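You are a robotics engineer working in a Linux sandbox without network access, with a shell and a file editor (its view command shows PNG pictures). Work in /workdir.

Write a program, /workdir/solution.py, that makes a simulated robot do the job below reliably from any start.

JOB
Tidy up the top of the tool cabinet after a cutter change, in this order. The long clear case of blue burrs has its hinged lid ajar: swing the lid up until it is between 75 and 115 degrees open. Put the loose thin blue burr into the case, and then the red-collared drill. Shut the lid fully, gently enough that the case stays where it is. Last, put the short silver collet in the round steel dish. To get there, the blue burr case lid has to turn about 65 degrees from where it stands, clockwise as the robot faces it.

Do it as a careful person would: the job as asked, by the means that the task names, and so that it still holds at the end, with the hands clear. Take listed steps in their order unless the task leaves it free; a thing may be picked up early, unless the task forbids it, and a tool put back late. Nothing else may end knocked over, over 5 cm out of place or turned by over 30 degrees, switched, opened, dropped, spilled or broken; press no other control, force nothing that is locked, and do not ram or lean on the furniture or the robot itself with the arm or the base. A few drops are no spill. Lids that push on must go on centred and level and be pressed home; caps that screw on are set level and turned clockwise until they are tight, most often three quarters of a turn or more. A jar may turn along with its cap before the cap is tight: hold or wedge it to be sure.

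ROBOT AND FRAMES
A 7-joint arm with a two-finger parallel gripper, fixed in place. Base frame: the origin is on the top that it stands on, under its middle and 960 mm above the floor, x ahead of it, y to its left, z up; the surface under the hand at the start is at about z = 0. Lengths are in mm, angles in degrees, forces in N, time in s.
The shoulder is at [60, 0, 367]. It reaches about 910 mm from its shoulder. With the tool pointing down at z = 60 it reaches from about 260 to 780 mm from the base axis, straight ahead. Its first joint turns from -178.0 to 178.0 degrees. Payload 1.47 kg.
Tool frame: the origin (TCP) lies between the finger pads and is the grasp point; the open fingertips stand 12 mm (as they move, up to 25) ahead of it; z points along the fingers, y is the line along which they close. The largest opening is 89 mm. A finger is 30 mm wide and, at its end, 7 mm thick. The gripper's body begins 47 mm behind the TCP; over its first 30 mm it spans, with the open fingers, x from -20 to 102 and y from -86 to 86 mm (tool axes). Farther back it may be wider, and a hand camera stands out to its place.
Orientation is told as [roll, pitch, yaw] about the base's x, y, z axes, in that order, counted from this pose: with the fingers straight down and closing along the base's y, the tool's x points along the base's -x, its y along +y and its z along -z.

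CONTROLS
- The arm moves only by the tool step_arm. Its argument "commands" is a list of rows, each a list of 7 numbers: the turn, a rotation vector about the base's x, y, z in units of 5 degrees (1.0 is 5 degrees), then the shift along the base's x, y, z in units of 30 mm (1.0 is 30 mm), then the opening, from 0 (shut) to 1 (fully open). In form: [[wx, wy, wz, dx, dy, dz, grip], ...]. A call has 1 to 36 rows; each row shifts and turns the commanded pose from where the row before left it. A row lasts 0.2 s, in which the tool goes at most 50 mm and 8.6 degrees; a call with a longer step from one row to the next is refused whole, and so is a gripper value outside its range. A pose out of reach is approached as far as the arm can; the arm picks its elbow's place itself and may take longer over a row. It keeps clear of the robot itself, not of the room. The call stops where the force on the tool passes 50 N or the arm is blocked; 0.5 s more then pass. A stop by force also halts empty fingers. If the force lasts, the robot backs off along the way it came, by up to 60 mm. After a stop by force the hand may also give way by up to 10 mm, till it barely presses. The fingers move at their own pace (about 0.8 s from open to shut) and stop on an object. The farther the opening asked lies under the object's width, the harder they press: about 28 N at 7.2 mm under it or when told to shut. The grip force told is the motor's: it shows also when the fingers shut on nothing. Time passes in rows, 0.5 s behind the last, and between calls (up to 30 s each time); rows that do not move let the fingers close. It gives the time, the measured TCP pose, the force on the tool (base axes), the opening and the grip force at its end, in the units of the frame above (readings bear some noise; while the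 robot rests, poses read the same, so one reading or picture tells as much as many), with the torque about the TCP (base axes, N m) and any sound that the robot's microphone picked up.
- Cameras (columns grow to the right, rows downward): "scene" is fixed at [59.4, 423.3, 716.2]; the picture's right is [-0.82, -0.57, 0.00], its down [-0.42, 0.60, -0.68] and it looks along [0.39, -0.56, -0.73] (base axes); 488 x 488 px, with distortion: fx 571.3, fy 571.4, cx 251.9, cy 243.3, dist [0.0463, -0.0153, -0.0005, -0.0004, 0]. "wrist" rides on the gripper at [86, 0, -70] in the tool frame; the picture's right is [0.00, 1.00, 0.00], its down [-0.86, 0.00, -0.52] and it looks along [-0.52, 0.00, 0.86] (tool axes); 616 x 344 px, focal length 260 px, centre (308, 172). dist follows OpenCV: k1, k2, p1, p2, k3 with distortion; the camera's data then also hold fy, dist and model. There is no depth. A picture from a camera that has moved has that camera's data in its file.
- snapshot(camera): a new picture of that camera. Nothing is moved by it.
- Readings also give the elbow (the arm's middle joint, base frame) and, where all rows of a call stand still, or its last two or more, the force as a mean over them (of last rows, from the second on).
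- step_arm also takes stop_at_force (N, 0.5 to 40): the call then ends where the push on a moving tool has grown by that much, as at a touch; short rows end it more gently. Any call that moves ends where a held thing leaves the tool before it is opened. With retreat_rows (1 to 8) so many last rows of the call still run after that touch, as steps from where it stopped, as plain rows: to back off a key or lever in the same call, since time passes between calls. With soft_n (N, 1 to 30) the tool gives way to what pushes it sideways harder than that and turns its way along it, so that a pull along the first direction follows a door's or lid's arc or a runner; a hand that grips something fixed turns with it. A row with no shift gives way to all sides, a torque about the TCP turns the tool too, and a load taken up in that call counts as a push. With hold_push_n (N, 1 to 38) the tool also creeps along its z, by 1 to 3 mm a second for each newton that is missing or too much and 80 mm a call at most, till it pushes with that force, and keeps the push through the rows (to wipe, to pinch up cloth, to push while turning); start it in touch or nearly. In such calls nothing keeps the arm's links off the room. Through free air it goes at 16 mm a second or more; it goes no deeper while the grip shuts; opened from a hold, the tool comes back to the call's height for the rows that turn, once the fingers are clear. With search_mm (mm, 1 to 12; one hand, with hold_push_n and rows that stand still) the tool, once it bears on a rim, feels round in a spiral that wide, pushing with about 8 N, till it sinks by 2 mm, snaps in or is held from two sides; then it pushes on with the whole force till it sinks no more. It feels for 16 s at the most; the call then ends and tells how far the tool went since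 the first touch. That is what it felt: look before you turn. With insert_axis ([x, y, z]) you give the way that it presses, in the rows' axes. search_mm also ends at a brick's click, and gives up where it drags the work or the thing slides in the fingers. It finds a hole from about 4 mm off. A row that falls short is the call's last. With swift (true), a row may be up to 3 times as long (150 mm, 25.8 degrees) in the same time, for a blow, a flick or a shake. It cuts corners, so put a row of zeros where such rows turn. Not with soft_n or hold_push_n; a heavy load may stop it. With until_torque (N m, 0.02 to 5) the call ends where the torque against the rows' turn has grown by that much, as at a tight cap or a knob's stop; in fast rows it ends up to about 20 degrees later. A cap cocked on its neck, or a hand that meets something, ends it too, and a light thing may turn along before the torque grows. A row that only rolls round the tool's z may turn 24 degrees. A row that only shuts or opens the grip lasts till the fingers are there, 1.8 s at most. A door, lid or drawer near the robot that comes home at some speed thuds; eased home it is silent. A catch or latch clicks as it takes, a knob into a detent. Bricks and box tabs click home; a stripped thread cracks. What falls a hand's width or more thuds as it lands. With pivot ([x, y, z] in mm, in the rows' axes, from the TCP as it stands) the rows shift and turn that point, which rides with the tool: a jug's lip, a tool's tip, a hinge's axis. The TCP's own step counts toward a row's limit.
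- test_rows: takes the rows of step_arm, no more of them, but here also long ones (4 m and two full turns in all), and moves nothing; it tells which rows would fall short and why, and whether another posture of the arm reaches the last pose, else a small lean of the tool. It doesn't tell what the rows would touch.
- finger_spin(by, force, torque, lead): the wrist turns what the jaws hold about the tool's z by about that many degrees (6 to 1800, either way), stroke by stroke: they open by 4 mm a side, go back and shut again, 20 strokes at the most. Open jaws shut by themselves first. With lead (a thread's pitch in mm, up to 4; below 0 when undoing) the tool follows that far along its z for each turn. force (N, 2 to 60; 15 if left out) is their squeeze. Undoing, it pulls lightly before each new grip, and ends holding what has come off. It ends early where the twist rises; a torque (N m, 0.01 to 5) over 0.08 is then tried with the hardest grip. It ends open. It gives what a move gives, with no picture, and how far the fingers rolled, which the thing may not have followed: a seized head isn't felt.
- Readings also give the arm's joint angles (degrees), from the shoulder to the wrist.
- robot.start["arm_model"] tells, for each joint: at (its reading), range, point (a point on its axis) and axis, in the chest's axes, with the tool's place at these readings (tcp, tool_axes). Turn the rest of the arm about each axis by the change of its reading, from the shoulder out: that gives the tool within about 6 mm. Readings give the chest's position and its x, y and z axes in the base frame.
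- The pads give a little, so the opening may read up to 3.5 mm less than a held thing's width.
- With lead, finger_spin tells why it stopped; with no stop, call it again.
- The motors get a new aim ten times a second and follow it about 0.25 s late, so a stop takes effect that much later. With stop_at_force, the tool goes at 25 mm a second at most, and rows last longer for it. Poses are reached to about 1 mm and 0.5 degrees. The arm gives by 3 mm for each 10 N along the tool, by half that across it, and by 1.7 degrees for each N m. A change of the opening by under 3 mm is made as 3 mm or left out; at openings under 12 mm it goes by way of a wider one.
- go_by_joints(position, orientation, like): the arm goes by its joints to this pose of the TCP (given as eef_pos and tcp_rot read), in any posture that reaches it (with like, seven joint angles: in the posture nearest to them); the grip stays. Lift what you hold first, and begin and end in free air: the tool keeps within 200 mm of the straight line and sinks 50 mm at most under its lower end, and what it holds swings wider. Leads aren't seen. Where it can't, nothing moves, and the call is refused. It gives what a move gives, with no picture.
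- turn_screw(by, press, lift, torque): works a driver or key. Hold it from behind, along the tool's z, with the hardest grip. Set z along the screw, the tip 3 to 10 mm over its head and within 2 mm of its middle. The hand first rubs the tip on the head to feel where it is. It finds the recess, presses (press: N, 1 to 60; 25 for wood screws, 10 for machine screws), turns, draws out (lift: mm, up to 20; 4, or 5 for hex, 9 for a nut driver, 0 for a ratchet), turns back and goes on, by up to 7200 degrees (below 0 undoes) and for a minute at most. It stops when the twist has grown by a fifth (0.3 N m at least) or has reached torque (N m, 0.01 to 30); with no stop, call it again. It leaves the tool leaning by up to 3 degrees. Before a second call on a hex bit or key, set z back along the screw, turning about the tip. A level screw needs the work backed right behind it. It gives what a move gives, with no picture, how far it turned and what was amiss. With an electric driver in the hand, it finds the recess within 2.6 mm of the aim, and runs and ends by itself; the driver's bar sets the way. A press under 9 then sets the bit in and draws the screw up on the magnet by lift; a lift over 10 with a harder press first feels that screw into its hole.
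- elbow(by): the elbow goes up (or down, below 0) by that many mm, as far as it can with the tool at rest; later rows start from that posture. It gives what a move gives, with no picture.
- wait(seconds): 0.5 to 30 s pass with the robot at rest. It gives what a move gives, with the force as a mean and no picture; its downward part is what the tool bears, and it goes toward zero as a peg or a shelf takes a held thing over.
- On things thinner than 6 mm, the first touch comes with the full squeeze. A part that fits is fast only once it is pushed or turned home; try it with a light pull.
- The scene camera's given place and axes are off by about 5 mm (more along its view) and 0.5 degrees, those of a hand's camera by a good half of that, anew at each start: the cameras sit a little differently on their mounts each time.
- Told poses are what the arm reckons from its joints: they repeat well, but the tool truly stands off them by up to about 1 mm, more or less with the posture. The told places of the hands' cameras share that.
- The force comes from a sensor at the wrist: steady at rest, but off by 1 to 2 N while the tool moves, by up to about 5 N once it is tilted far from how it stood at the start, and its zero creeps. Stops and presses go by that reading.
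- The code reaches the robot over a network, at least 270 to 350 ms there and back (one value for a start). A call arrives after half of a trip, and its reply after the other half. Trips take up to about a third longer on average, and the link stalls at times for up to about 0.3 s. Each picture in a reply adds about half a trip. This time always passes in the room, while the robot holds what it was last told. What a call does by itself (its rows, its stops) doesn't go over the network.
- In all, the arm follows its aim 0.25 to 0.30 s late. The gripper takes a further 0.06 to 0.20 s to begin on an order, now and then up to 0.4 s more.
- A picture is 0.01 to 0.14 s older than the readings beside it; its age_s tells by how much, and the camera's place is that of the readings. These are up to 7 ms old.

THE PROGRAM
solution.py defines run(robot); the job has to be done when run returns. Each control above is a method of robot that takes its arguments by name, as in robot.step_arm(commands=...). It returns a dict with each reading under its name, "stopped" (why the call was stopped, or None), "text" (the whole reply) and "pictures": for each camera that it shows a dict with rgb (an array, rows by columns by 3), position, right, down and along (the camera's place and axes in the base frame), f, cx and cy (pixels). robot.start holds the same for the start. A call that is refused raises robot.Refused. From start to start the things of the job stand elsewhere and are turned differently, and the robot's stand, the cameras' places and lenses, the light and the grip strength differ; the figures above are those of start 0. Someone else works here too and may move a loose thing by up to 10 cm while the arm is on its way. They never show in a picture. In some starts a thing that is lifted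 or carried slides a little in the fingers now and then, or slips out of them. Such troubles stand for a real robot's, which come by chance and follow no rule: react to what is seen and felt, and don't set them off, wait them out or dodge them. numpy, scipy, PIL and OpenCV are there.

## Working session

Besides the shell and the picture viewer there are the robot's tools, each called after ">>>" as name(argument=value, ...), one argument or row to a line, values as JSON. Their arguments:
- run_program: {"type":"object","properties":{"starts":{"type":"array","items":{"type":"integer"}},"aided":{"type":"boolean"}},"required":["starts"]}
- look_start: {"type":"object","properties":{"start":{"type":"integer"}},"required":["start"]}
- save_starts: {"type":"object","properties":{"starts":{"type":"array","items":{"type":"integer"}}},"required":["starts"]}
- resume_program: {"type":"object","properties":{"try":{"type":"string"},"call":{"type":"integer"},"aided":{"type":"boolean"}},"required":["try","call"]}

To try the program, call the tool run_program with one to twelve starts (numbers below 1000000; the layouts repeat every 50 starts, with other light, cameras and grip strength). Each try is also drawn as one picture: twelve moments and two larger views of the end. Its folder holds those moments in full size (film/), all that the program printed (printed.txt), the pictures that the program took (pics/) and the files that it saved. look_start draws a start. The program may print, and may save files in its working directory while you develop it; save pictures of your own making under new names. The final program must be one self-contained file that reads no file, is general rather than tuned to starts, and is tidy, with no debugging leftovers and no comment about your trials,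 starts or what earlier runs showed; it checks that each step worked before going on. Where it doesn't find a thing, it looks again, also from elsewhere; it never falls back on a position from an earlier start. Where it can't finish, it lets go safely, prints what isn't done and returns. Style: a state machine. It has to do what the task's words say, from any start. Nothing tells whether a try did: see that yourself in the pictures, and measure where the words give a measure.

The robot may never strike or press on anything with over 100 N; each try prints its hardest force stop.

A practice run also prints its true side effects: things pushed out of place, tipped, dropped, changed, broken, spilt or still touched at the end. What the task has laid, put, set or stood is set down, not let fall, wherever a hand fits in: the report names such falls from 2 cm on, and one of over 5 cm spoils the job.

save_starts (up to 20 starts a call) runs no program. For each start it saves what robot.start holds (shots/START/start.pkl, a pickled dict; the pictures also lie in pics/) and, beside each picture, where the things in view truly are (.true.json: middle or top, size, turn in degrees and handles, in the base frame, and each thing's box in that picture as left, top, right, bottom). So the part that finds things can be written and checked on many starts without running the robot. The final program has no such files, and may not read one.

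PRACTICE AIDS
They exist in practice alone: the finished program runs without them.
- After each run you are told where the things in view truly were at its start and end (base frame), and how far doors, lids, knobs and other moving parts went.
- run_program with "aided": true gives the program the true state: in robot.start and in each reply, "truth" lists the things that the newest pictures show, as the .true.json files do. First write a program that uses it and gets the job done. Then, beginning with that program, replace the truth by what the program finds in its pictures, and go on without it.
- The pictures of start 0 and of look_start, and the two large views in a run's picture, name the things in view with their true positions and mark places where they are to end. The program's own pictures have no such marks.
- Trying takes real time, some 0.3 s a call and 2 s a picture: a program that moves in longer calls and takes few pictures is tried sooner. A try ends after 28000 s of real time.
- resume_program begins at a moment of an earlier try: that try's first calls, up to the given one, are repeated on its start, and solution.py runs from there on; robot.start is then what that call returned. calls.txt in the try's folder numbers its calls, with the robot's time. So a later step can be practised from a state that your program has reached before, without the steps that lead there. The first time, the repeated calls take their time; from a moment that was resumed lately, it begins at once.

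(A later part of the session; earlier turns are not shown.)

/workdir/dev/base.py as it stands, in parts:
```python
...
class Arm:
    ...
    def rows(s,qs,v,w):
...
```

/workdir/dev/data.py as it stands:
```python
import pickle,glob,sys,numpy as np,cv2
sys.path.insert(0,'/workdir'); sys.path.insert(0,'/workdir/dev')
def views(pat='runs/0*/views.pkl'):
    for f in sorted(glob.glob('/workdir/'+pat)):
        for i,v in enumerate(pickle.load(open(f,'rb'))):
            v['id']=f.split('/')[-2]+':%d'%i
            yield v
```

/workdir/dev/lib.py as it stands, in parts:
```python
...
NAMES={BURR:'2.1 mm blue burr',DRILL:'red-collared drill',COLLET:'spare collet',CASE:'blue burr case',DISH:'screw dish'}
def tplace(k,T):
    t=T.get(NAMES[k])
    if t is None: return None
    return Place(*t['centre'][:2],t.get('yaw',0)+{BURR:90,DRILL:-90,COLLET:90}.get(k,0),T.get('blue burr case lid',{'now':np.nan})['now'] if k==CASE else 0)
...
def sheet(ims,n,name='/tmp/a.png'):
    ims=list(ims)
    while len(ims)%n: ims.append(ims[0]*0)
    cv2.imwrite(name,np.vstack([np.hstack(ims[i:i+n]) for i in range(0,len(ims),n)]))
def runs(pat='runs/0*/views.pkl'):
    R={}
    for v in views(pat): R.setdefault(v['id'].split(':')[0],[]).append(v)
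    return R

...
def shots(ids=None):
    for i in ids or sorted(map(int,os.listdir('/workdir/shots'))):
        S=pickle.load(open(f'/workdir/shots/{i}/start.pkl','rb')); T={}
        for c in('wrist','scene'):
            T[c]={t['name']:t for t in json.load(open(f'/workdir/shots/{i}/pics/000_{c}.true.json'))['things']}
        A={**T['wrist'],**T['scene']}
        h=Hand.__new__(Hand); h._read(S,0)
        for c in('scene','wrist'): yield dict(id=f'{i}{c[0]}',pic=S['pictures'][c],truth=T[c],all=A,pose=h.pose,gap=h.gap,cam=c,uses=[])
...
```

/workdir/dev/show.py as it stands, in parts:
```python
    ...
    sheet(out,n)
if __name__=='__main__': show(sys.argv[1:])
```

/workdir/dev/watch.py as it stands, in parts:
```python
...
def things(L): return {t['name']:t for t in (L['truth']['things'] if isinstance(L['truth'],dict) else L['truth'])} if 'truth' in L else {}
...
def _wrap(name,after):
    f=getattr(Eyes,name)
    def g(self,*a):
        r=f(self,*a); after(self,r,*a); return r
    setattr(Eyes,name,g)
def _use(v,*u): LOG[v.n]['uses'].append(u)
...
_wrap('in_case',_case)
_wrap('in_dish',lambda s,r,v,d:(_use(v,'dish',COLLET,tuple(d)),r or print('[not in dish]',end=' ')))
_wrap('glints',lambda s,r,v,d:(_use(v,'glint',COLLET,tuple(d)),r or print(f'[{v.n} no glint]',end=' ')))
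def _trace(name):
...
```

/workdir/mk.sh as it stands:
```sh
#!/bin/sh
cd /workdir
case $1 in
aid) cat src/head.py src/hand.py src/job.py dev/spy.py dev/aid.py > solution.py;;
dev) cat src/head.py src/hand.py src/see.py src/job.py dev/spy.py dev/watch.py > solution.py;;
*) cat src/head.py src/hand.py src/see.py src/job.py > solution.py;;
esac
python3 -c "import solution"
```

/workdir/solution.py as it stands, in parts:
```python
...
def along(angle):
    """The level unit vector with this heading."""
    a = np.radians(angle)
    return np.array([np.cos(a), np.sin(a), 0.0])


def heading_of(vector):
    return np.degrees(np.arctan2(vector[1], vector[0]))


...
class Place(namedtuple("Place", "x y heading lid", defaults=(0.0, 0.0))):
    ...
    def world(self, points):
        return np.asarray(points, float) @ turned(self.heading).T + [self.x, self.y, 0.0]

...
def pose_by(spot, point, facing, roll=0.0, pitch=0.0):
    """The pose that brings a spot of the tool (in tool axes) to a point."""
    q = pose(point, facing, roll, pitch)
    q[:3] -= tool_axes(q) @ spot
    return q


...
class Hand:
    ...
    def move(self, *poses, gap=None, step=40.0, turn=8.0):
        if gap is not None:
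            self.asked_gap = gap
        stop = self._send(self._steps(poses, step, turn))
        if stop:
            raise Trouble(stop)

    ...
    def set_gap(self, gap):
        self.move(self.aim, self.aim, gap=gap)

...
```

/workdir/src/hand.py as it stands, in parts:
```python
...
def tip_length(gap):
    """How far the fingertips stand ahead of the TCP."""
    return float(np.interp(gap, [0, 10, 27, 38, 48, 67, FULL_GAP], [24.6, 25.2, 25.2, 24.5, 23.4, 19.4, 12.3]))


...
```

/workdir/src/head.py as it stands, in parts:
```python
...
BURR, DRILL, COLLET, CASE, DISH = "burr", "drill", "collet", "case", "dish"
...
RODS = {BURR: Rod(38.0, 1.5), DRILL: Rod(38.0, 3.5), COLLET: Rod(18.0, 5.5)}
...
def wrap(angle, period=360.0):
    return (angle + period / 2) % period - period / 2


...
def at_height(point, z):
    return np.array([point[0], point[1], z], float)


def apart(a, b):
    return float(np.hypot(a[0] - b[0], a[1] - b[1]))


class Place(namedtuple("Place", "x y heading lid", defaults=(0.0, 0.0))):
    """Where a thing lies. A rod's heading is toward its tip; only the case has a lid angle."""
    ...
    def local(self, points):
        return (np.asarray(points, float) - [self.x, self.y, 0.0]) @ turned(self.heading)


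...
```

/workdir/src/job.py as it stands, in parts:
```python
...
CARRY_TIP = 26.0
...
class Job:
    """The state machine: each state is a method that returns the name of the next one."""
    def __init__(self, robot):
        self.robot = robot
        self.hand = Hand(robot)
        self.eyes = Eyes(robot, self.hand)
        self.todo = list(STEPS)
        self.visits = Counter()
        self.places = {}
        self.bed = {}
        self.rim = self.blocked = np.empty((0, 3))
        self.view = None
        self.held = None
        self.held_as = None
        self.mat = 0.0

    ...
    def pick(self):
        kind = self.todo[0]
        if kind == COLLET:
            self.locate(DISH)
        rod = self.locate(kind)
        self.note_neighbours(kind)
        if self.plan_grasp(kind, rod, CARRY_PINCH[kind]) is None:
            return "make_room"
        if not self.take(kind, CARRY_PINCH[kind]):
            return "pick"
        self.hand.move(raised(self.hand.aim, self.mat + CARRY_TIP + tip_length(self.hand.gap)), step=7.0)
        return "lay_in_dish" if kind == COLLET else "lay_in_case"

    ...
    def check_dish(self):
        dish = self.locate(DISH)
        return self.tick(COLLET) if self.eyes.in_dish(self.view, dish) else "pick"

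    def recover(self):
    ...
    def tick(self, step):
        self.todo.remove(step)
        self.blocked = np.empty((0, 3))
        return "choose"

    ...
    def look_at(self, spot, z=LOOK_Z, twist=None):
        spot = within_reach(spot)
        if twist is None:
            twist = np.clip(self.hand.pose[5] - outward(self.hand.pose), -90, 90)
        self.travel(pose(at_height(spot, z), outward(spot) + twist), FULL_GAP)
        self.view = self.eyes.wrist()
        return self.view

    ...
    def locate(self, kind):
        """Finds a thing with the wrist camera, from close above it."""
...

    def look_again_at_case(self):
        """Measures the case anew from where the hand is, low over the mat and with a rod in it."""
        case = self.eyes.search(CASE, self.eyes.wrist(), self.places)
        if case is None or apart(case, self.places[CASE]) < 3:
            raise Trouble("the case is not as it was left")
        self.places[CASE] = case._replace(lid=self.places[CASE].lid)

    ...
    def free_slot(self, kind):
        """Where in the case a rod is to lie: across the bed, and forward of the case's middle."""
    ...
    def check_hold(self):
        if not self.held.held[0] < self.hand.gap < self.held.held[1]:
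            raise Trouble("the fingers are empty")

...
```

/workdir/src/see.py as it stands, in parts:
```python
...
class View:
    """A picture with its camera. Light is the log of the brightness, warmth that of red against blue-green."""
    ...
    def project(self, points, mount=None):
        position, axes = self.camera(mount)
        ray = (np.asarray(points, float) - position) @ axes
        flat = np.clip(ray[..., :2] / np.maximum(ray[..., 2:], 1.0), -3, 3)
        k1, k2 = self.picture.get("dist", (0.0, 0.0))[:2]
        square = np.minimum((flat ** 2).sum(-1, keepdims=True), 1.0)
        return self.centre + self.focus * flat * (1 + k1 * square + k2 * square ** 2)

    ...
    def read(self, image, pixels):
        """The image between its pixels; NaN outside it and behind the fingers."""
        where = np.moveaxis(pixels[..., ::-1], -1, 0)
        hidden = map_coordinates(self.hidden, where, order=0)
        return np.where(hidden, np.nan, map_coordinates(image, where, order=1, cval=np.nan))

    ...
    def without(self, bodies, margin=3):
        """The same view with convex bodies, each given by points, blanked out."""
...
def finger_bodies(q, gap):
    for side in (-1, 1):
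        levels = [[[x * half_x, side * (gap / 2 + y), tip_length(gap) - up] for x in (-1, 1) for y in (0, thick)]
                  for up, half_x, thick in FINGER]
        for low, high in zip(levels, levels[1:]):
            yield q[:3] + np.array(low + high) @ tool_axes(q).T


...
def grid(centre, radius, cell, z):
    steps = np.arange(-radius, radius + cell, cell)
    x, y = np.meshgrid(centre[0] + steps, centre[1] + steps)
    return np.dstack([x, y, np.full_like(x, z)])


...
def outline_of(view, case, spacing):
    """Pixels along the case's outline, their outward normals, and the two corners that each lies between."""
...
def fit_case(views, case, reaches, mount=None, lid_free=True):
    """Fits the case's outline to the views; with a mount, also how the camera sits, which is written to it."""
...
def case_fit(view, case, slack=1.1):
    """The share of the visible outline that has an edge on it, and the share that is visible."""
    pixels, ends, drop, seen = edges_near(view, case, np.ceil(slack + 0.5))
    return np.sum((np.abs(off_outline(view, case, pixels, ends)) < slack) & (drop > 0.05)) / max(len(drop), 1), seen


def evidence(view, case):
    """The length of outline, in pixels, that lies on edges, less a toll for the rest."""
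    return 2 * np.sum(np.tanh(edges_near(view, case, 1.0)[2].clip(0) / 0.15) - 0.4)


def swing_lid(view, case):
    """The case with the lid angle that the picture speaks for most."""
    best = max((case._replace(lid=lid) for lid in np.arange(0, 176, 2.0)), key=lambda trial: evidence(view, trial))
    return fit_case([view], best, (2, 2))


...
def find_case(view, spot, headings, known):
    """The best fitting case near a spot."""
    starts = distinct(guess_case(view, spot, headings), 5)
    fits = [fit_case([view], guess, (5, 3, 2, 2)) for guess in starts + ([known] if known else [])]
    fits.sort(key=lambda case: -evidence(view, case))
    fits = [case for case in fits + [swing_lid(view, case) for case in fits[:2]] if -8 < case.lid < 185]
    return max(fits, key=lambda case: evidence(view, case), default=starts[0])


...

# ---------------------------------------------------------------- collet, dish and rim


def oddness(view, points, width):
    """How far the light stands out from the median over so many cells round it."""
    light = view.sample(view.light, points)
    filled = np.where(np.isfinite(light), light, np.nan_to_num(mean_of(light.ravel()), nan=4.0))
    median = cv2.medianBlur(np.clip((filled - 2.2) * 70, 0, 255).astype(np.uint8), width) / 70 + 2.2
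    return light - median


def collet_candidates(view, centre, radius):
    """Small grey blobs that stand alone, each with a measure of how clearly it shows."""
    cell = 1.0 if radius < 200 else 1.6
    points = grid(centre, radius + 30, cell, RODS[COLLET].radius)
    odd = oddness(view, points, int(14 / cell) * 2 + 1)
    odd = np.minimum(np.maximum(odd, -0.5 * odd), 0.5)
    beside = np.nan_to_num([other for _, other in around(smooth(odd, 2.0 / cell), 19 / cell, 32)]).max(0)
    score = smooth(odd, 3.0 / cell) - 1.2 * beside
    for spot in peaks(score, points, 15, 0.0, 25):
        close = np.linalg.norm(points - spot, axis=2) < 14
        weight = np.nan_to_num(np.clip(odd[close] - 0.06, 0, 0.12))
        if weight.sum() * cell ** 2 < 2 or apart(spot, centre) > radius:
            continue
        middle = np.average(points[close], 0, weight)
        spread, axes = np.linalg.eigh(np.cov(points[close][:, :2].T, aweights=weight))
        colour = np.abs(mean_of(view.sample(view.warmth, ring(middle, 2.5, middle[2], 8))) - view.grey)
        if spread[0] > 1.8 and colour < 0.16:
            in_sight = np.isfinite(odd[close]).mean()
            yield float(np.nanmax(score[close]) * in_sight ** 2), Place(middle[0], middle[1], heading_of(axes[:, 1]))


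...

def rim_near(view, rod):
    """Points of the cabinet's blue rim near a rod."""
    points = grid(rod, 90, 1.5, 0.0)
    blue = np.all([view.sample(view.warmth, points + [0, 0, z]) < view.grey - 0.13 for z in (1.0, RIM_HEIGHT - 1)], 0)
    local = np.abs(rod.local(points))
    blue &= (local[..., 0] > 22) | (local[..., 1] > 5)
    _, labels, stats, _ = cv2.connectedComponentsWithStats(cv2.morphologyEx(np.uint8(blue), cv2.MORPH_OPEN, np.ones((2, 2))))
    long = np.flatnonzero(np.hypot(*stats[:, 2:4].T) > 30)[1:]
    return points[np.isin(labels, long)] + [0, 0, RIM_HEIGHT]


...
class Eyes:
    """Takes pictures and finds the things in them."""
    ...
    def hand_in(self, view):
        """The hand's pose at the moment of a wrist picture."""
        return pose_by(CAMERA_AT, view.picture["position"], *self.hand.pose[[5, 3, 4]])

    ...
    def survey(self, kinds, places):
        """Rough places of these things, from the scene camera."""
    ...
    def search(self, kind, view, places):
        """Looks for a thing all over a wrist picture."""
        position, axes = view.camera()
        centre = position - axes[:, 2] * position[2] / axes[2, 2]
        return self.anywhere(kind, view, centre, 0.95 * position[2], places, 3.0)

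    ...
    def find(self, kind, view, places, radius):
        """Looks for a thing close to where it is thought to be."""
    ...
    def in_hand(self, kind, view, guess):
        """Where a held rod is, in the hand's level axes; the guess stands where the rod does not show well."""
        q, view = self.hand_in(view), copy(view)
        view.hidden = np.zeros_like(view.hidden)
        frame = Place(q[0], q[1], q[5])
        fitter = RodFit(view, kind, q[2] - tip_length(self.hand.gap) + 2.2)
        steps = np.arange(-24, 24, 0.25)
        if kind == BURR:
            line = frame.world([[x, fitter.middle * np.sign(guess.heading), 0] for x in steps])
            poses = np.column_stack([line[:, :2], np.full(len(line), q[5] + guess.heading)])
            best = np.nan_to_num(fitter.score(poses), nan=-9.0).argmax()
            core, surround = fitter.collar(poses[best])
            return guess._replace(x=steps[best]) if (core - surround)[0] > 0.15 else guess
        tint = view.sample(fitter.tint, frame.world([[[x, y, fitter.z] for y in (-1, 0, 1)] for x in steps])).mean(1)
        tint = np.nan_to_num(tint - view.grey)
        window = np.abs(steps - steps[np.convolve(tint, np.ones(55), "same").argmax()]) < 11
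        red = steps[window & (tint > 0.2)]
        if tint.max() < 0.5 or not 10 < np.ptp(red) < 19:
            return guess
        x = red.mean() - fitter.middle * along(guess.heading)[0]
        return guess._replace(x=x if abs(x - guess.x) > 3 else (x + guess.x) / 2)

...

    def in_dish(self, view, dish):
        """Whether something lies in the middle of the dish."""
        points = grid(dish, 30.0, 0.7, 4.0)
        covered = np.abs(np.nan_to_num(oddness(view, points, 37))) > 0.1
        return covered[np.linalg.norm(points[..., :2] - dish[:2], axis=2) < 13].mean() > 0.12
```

View /tmp/a.png

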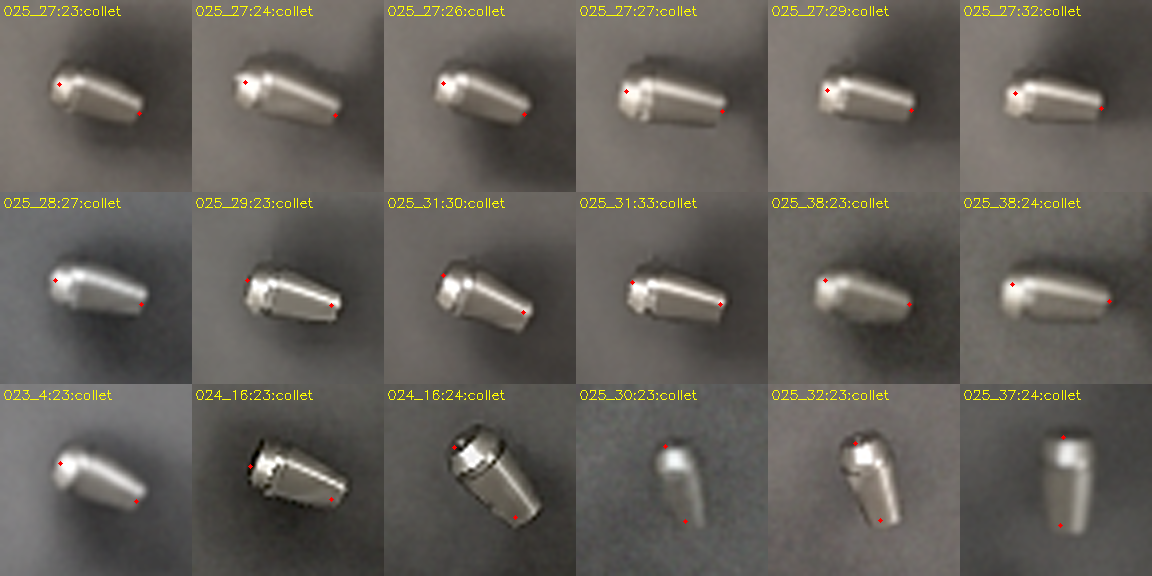

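```bash
cd /workdir/dev; cat > replay.py <<'E'
from lib import *
class H: pass
def uses(pat):
    for name,vs in runs(pat).items():
        A={}
        for i,v in enumerate(vs):
            A.update(v['truth'])
            if v['cam']!='wrist' or 'mount' not in v: continue
            for u in v['uses']: yield name,i,v,u,dict(A)
def eyes(v):
    h=H(); h.pose=v['pose']; h.gap=v['gap']; e=Eyes(None,h); e.calibrated=bool(v['mount'].any()); e.mount=v['mount']
    V=View(v['pic'],v['mount'],v['grey']); return e,V.without(finger_bodies(e.hand_in(V),h.gap),3 if e.calibrated else 8)
def err(k,p,t):
    l=t.local(at_height(p,0)); return np.array([l[0],l[1],wrap(p.heading-t.heading,180 if k!=CASE else 360)*(k!=DISH),p.lid-t.lid])
if __name__=='__main__':
    kinds=sys.argv[2].split(','); E={}
    for name,i,v,u,A in uses(sys.argv[1]):
        if u[0] not in('search','find') or u[1] not in kinds: continue
        e,V=eyes(v); k=u[1]; P={a:Place(*b) for a,b in u[-1].items()}
        p=e.search(k,V,P) if u[0]=='search' else e.find(k,V,P,u[3]); t=tplace(k,{**A} if NAMES[k] in v['truth'] else {})
        if p is None or t is None:
            if (p is None)!=(t is None): print(name,i,u[0],k,p and np.round(p),t and np.round(t))
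            continue
        x=err(k,p,t); E.setdefault((k,u[0]),[]).append(x)
        if (np.abs(x)>{CASE:[3,3,2,5],DISH:[6,6,1,1],COLLET:[5,3,20,1]}.get(k,[3.5,3,8,1])).any() and e.calibrated: print(name,i,u[0],k,x.round(1))
    for k,x in E.items(): x=np.array(x); print(k,len(x),x.mean(0).round(1),x.std(0).round(1),np.abs(x).max(0).round(1))
E
python3 replay.py 'runs/02[2-9]*/views.pkl' collet | tail -2
cd ..; python3 - <<'E'
def sub(f,a,b):
    s=open(f).read(); assert s.count(a)==1,(f,a,s.count(a)); open(f,'w').write(s.replace(a,b))
sub('src/see.py','''    odd = oddness(view, points, int(14 / cell) * 2 + 1)
    odd = np.minimum(np.maximum(odd, -0.5 * odd), 0.5)
''','''    shine = oddness(view, points, int(14 / cell) * 2 + 1)
    odd = np.minimum(np.maximum(shine, -0.5 * shine), 0.5)
''')
sub('src/see.py','np.clip(odd[close] - 0.06, 0, 0.12)','np.clip(shine[close] - 0.08, 0, 0.12)')
E
cd dev; python3 replay.py 'runs/02[2-9]*/views.pkl' collet
```

```text
('collet', 'search') 52 [  0.4   1.2 -11.8   0. ] [ 1.3  1.3 30.5  0. ] [ 2.9  5.2 84.1  0. ]
('collet', 'find') 50 [0.  1.2 3.2 0. ] [1.3 1.4 6.2 0. ] [ 3.1  4.4 19.8  0. ]
('collet', 'search') 52 [-0.3  0.3  4.6  0. ] [1.1 0.9 2.7 0. ] [ 2.3  2.1 11.1  0. ]
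('collet', 'find') 50 [-0.2  0.5  4.1  0. ] [1.2 1.  4.  0. ] [ 2.8  2.5 15.2  0. ]
```

```bash
cd /workdir; python3 - <<'E'
def sub(f,a,b):
    s=open(f).read(); assert s.count(a)==1,(f,a,s.count(a)); open(f,'w').write(s.replace(a,b))
sub('src/see.py','np.clip(shine[close] - 0.08, 0, 0.12)','np.clip(np.maximum(shine - 0.08, -shine - 0.45)[close], 0, 0.12)')
E
cd dev; python3 replay.py 'runs/02[2-9]*/views.pkl' collet; cat > sv.py <<'E'
from lib import *
class H: pass
bad=0; W=[]
for v in shots():
    if v['cam']!='scene': continue
    e=Eyes(None,None); e.view=lambda cam,m: View(v['pic'],m,0.03)
    P=e.survey((CASE,DISH,BURR,DRILL,COLLET),{})
    for k in NAMES:
        t=tplace(k,v['all']); d=apart(P[k],t) if k in P else 999
        W.append(d)
        if d>20: print(v['id'],k,round(d),NAMES[k] in v['truth'])
print(np.percentile(W,[50,95,100]))
E
python3 sv.py
```

```text
('collet', 'search') 52 [-0.2  0.4  4.1  0. ] [1.  1.  3.9 0. ] [ 2.3  2.2 15.8  0. ]
('collet', 'find') 50 [0.2 0.6 3.4 0. ] [1.1 1.  3.7 0. ] [ 2.8  2.5 11.9  0. ]
[ 6.91682033 15.21437384 19.6977156 ]
```

```bash
cd /workdir/dev; cat > c1.py <<'E'
from replay import *
for name,i,v,u,A in uses('runs/025_start33/views.pkl'):
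    if u[0]=='search' and u[1]==CASE and i in(6,16,22):
        e,V=eyes(v); near=Place(*u[2]); t=tplace(CASE,A)
        p=e.search(CASE,V,{a:Place(*b) for a,b in u[-1].items()})
        k=fit_case([V],near,(5,3,2,2)); k2=fit_case([V],near,(2,2))
        print(i,[(n,err(CASE,c,t).round(1),round(evidence(V,c)),np.round(case_fit(V,c),2)) for n,c in(('near',near),('found',p),('refit',k),('refit2',k2))])
        if i==16:
            u0=V.project(at_height(t,10)).astype(int); x0,y0=u0[0]-90,max(0,u0[1]-90); S=5
            im=cv2.resize(v['pic']['rgb'][y0:y0+180,x0:x0+180,::-1],None,fx=S,fy=S,interpolation=cv2.INTER_CUBIC)
            for c,col in((p,(0,0,255)),(near,(0,255,0))):
                for q in outline_of(V,c,3).pixels: cv2.circle(im,tuple(((q-[x0,y0]+.5)*S).astype(int)),1,col,-1)
            cv2.imwrite('/tmp/a.png',im[100:750,50:850])
E
python3 c1.py
```

```text
6 [('near', array([ -0.6,   1.8,  -0.4, -73.7]), -43, array([0.21, 1.  ])), ('found', array([-0. , -1.2, -0.5, -0.1]), 359, array([0.95, 1.  ])), ('refit', array([-1.000e-01, -6.000e-01, -9.000e-01, -1.154e+02]), 170, array([0.82, 1.  ])), ('refit2', array([ -0.1,  -0.8,  -0.7, -75.6]), 59, array([0.53, 1.  ]))]
16 [('near', array([-0. , -1.2, -0.5, -0.1]), 220, array([0.74, 1.  ])), ('found', array([ 0.8, -3.8, -1. , -2.9]), 217, array([0.85, 1.  ])), ('refit', array([ 0.8, -3.8, -1. , -2.9]), 217, array([0.85, 1.  ])), ('refit2', array([ 0.8, -0.4, -0.8,  0.9]), 218, array([0.93, 1.  ]))]
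22 [('near', array([ 0.8, -3.8, -1. , -2.9]), 211, array([0.28, 1.  ])), ('found', array([-0.3, -1.4, -0.5, -0.2]), 343, array([0.94, 1.  ])), ('refit', array([-0.3, -1.4, -0.5, -0.2]), 343, array([0.94, 1.  ])), ('refit2', array([-0.3, -1.5, -0.5, -0.3]), 343, array([0.95, 1.  ]))]
```

View /tmp/a.png

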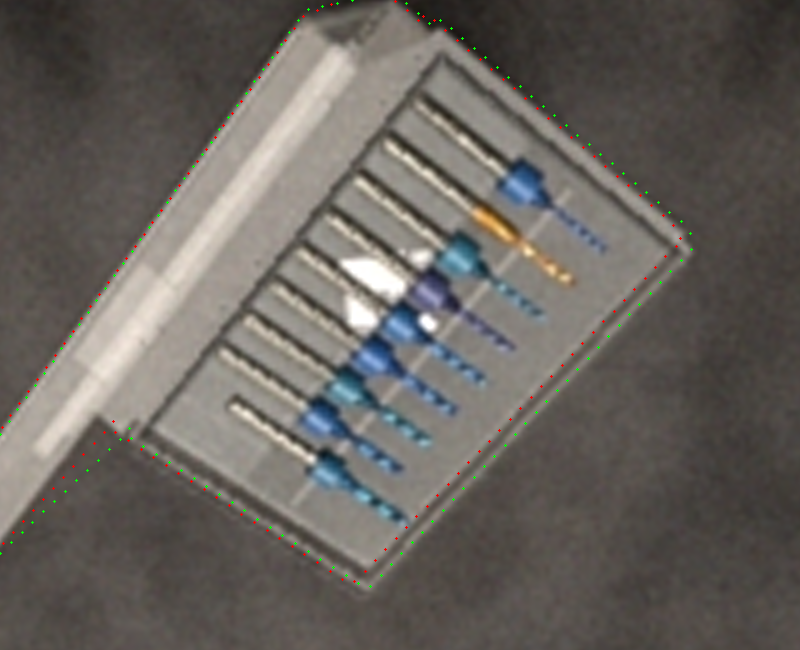

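```bash
cd /workdir/dev; (time python3 replay.py 'runs/02[2-9]*/views.pkl' case) 2>&1 | grep -v "^$\|user\|sys"; cd ..; python3 - <<'E'
def sub(f,a,b):
    s=open(f).read(); assert s.count(a)==1,(f,a,s.count(a)); open(f,'w').write(s.replace(a,b))
sub('src/see.py','''    fits = [fit_case([view], guess, (5, 3, 2, 2)) for guess in starts + ([known] if known else [])]
    fits.sort(key=lambda case: -evidence(view, case))
    fits = [case for case in fits + [swing_lid(view, case) for case in fits[:2]] if -8 < case.lid < 185]
    return max(fits, key=lambda case: evidence(view, case), default=starts[0])
''','''    fits = [fit_case([view], guess, (5, 3, 2, 2)) for guess in starts]
    if known:
        fits += [fit_case([view], known, reaches) for reaches in ((5, 3, 2, 2), (2, 2))]
    fits.sort(key=lambda case: -evidence(view, case))
    fits = [case for case in fits + [swing_lid(view, case) for case in fits[:2]] if -8 < case.lid < 185]
    return max(fits, key=lambda case: evidence(view, case) + 100 * case_fit(view, case)[0], default=starts[0])
''')
E
cd dev; python3 replay.py 'runs/02[2-9]*/views.pkl' case
```

```text
025_start33 16 search case [ 0.8 -3.8 -1.  -2.9]
('case', 'search') 238 [ 0.1 -0.   0.   0. ] [1.2 1.2 0.4 1.5] [ 8.6  4.4  1.  12.2]
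('case', 'find') 156 [ 0.2 -0.  -0.  -0. ] [0.9 1.  0.4 0.4] [2.2 2.6 1.  2.9]
real	2m37.142s
('case', 'search') 238 [ 0.1 -0.   0.   0. ] [1.2 1.2 0.4 1.5] [ 8.6  4.4  1.  12.2]
('case', 'find') 156 [ 0.2 -0.  -0.  -0. ] [0.9 1.  0.4 0.4] [2.2 2.6 1.  2.9]
```

```bash
cd /workdir; python3 - <<'E'
def sub(f,a,b):
    s=open(f).read(); assert s.count(a)==1,(f,a,s.count(a)); open(f,'w').write(s.replace(a,b))
sub('src/see.py','q[2] - tip_length(self.hand.gap) + 2.2)','q[2] - tip_length(self.hand.gap) + RODS[kind].radius)')
sub('src/see.py','''        return guess._replace(x=x if abs(x - guess.x) > 3 else (x + guess.x) / 2)''','''        return guess._replace(x=x - np.clip((x - guess.x) / 2, -3.5, 3.5))''')
E
cd dev; cat > h3.py <<'E'
from replay import *
last={}
for name,i,v,u,A in uses('runs/02[2-9]*/views.pkl'):
    st=v['state'][0]
    if st.startswith('lay_in_case') and u[0] in('find','hand'):
        k=st.split(':')[1]; t=v['truth'].get(NAMES[k]); e,V=eyes(v); q=e.hand_in(V)
        if t is None: continue
        l=Place(*q[[0,1,5]]).local(t['centre']); l[2]+=tip_length(v['gap'])-q[2]
        if u[0]=='find': last[name,k]=l
        else:
            r=e.in_hand(k,V,Place(*u[2])); d=l-last.get((name,k),l)
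            last.setdefault(k,[]).append(r.x-l[0])
            if abs(d).max()>1.6 or l[2]>4.5 or abs(r.x-l[0])>2.2: print(name,k,'first',last.get((name,k),l).round(1),'slot',l.round(1),'est err %.1f'%(r.x-l[0]))
for k in(BURR,DRILL): print(k,np.mean(last[k]).round(2),np.std(last[k]).round(2))
E
python3 h3.py
```

```text
022_start2 drill first [4.6 0.8 2.3] slot [5.  0.8 2.8] est err 2.6
024_start20 burr first [ 1.4 -0.8  1.5] slot [ 1.6 -0.5  1.7] est err -2.4
024_start23 burr first [ 2.6 -0.3  1.4] slot [ 2.3 -0.4  1.6] est err -2.3
025_start28 drill first [-6.5 -1.3  6.9] slot [-6.2 -0.7  5.8] est err -0.5
025_start31 drill first [-6.6  1.2  6.4] slot [-6.6  0.7  6.3] est err -0.2
025_start32 drill first [-8.2 -0.7  5.6] slot [-8.1 -1.1  5.7] est err -0.1
025_start37 burr first [-1.9 -0.9  1.2] slot [-2.3 -1.3  1.5] est err 2.8
025_start38 drill first [-9.4  0.2  3. ] slot [-9.4 -0.5  3.2] est err 2.3
burr -0.23 1.15
drill 0.46 0.95
```

```bash
cd /workdir/dev; cat > d1.py <<'E'
from replay import *
B={}; out=[]; rows=[]
for name,i,v,u,A in uses('runs/02[2-9]*/views.pkl'):
    if u[:2]==('search',DISH) and v['state'][0].startswith('pick'):
        e,V=eyes(v); B.setdefault(name,[]).append((V,e.search(DISH,V,{a:Place(*b) for a,b in u[-1].items()}),v['pose']))
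    if u[0]=='dish':
        e,V=eyes(v); rows.append((name,B[name],(V,Place(*u[2]),v['pose'])))
pickle.dump([(n,[(V.picture,V.mount,tuple(d),q) for V,d,q in b+[a]]) for n,b,a in rows],open('/tmp/dish.pkl','wb'))
for name,b,a in rows[:39:3]:
    for V,d,q in(b[-1],a):
        P=V.project(grid(d,48,0.8,4.0)).astype(np.float32)
        im=cv2.remap(V.picture['rgb'][...,::-1],P[...,0],P[...,1],cv2.INTER_CUBIC); im=np.uint8(255*(im/255)**.7)
        cv2.putText(im,'%s %d'%(name[9:],q[5]),(2,10),0,.35,(0,255,255),1); out.append(im)
sheet(out,8)
E
python3 d1.py
```

```text
(no output)
```

View /tmp/a.png

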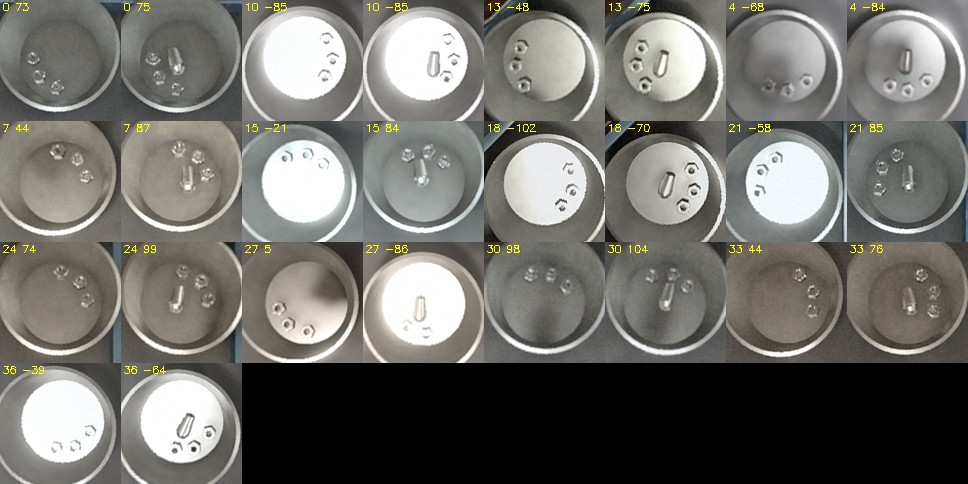

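```bash
cd /workdir/dev; cat > d2.py <<'E'
from lib import *
D=pickle.load(open('/tmp/dish.pkl','rb'))
def clutter(view,dish,th):
    points = grid(dish, 45.0, 0.7, 4.0)
    inside = np.linalg.norm(points[..., :2] - dish[:2], axis=2) < 33
    return (np.abs(np.nan_to_num(oddness(view, points, 37))) > th) & inside
def new(a,b,t1,t2,k): return (clutter(*b,t1)&~cv2.dilate(np.uint8(clutter(*a,t2)),np.ones((k,k))).astype(bool)).sum()*.49
for t1,t2,k in((.1,.1,7),(.1,.07,7),(.1,.07,9),(.12,.06,7)):
    pos=[];neg=[]
    for n,L in D:
        W=[((View(p,m,0),Place(*d)),q) for p,m,d,q in L]
        pos.append((abs(wrap(W[0][1][5]-W[-1][1][5])),new(W[0][0],W[-1][0],t1,t2,k)))
        for w in W[1:-1]: neg.append((abs(wrap(W[0][1][5]-w[1][5])),new(W[0][0],w[0],t1,t2,k)))
    print(t1,t2,k,'pos',sorted(int(b) for a,b in pos if a<25),'| far',sorted(int(b) for a,b in pos if a>=25)[:4],'neg',[(int(a),int(b)) for a,b in sorted(neg)])
E
python3 d2.py
```

```text
0.1 0.1 7 pos [140, 198, 216, 243, 316] | far [84, 120, 175, 186] neg [(1, 47), (3, 22), (7, 70), (10, 6), (11, 98), (11, 98), (11, 166), (14, 130), (27, 198), (28, 6), (73, 65)]
0.1 0.07 7 pos [70, 146, 173, 186, 192] | far [6, 63, 72, 73] neg [(1, 9), (3, 12), (7, 15), (10, 0), (11, 17), (11, 41), (11, 23), (14, 87), (27, 99), (28, 0), (73, 27)]
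0.1 0.07 9 pos [55, 84, 162, 179, 182] | far [0, 33, 39, 43] neg [(1, 2), (3, 4), (7, 0), (10, 0), (11, 0), (11, 29), (11, 7), (14, 70), (27, 37), (28, 0), (73, 16)]
0.12 0.06 7 pos [44, 45, 134, 136, 156] | far [0, 23, 24, 34] neg [(1, 0), (3, 5), (7, 1), (10, 0), (11, 2), (11, 10), (11, 3), (14, 38), (27, 65), (28, 0), (73, 1)]
```

```bash
cd /workdir/dev; cat > d3.py <<'E'
from lib import *
D=pickle.load(open('/tmp/dish.pkl','rb'))
def mid(view,dish):
    points = grid(dish, 30.0, 0.7, 4.0)
    covered = np.abs(np.nan_to_num(oddness(view, points, 37))) > 0.1
    return round(float(covered[np.linalg.norm(points[..., :2] - dish[:2], axis=2) < 13].mean()),2)
print(sorted(mid(View(p,m,0),Place(*d)) for n,L in D for p,m,d,q in L[:-1])[-8:],sorted(mid(View(p,m,0),Place(*d)) for n,L in D for p,m,d,q in L[-1:])[:8])
E
python3 d3.py
```

```text
[0.07, 0.1, 0.1, 0.11, 0.17, 0.23, 0.27, 0.32] [0.22, 0.25, 0.26, 0.3, 0.32, 0.32, 0.32, 0.32]
```

```bash
cd /workdir; python3 - <<'E'
def sub(f,a,b):
    s=open(f).read(); assert s.count(a)==1,(f,a,s.count(a)); open(f,'w').write(s.replace(a,b))
s=open('src/see.py').read(); i=s.index('\n    def in_dish('); open('src/see.py','w').write(s[:i])
sub('src/see.py','''def rim_near(view, rod):''','''def dish_oddness(view, dish):
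    """A map of how much stands out on the dish's floor."""
    points = grid(dish, 45.0, DISH_CELL, 4.0)
    floor = np.linalg.norm(points[..., :2] - dish[:2], axis=2) < 33
    return np.abs(np.nan_to_num(oddness(view, points, 37))) * floor


def area_added(before, after):
    """The area of the dish's floor that is covered in one map and was bare in an earlier one."""
    return np.sum((after > 0.1) & (cv2.dilate(before, np.ones((7, 7))) < 0.07)) * DISH_CELL ** 2


def rim_near(view, rod):''')
sub('src/see.py','''# ---------------------------------------------------------------- collet, dish and rim

''','''# ---------------------------------------------------------------- collet, dish and rim

DISH_CELL = 0.7

''')
sub('src/job.py','''        if kind == COLLET:
            self.locate(DISH)
        rod = self.locate(kind)''','''        if kind == COLLET and self.dish_before is None:
            self.dish_before = self.study_dish()
        rod = self.locate(kind)''')
sub('src/job.py','''        dish = self.locate(DISH)
        return self.tick(COLLET) if self.eyes.in_dish(self.view, dish) else "pick"
''','''        return self.tick(COLLET) if area_added(self.dish_before, self.study_dish()) > 35 else "pick"
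''')
sub('src/job.py','''    def look_again_at_case(self):''','''    def study_dish(self):
        """Maps the dish's floor, always from the same side, so that the steel mirrors the same."""
        view = self.look_at(self.locate(DISH), twist=0.0)
        self.places[DISH] = self.eyes.find(DISH, view, self.places, 10.0) or self.places[DISH]
        return dish_oddness(view, self.places[DISH])

    def look_again_at_case(self):''')
sub('src/job.py','''        self.bed = {}
''','''        self.bed = {}
        self.dish_before = None
''')
sub('dev/watch.py','''_wrap('in_dish',lambda s,r,v,d:(_use(v,'dish',COLLET,tuple(d)),r or print('[not in dish]',end=' ')))
''','''_aa=area_added
def area_added(a,b):
    r=_aa(a,b); print('[added %d]'%r,end=' '); return r
''')
E
cat > dev/hack.py <<'E'

# ---- dev: forced faults
_carry=Job.carry; DONE=set()
def _c(self,goal,facing):
    k=self.todo[0]; h=self.hand
    if k not in DONE and k in FAULT:
        DONE.add(k)
        if k==COLLET:
            d=self.places[DISH]; _carry(self,at_height(d,0)+FAULT[k]*along(heading_of(at_height(h.pose,0)-at_height(d,0))),facing)
        else:
            _carry(self,goal,facing); across,_=self.free_slot(k)
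            h.move(pose_by([self.held_as.x,0,tip_length(h.gap)],self.places[CASE].world([across,FAULT[k],self.mat+CARRY_TIP]),facing),step=12)
        h.set_gap(h.gap+15); h.set_gap(0); print('[forced drop]',end=' '); self.check_hold()
    _carry(self,goal,facing)
Job.carry=_c
_run=run
def run(robot):
    global FAULT
    c=things(robot.start).get(NAMES[CASE])['centre']
    FAULT=FAULTS[min(FAULTS,key=lambda p:apart(p,c))]
    if 'blind' in FAULT: Eyes.survey=lambda s,k,p:{}
    print(FAULT); _run(robot)
E
cat > dev/faults.py <<'E'
FAULTS={(417,83):{BURR:12,COLLET:28},(393,181):{BURR:25,COLLET:62},(332,177):{DRILL:10,COLLET:44},(189,-381):{'blind':1,DRILL:22},(350,149):{'blind':1,DRILL:35}}
E
./mk.sh dev; cat dev/hack.py dev/faults.py >> solution.py
```

```text
(no output)
```

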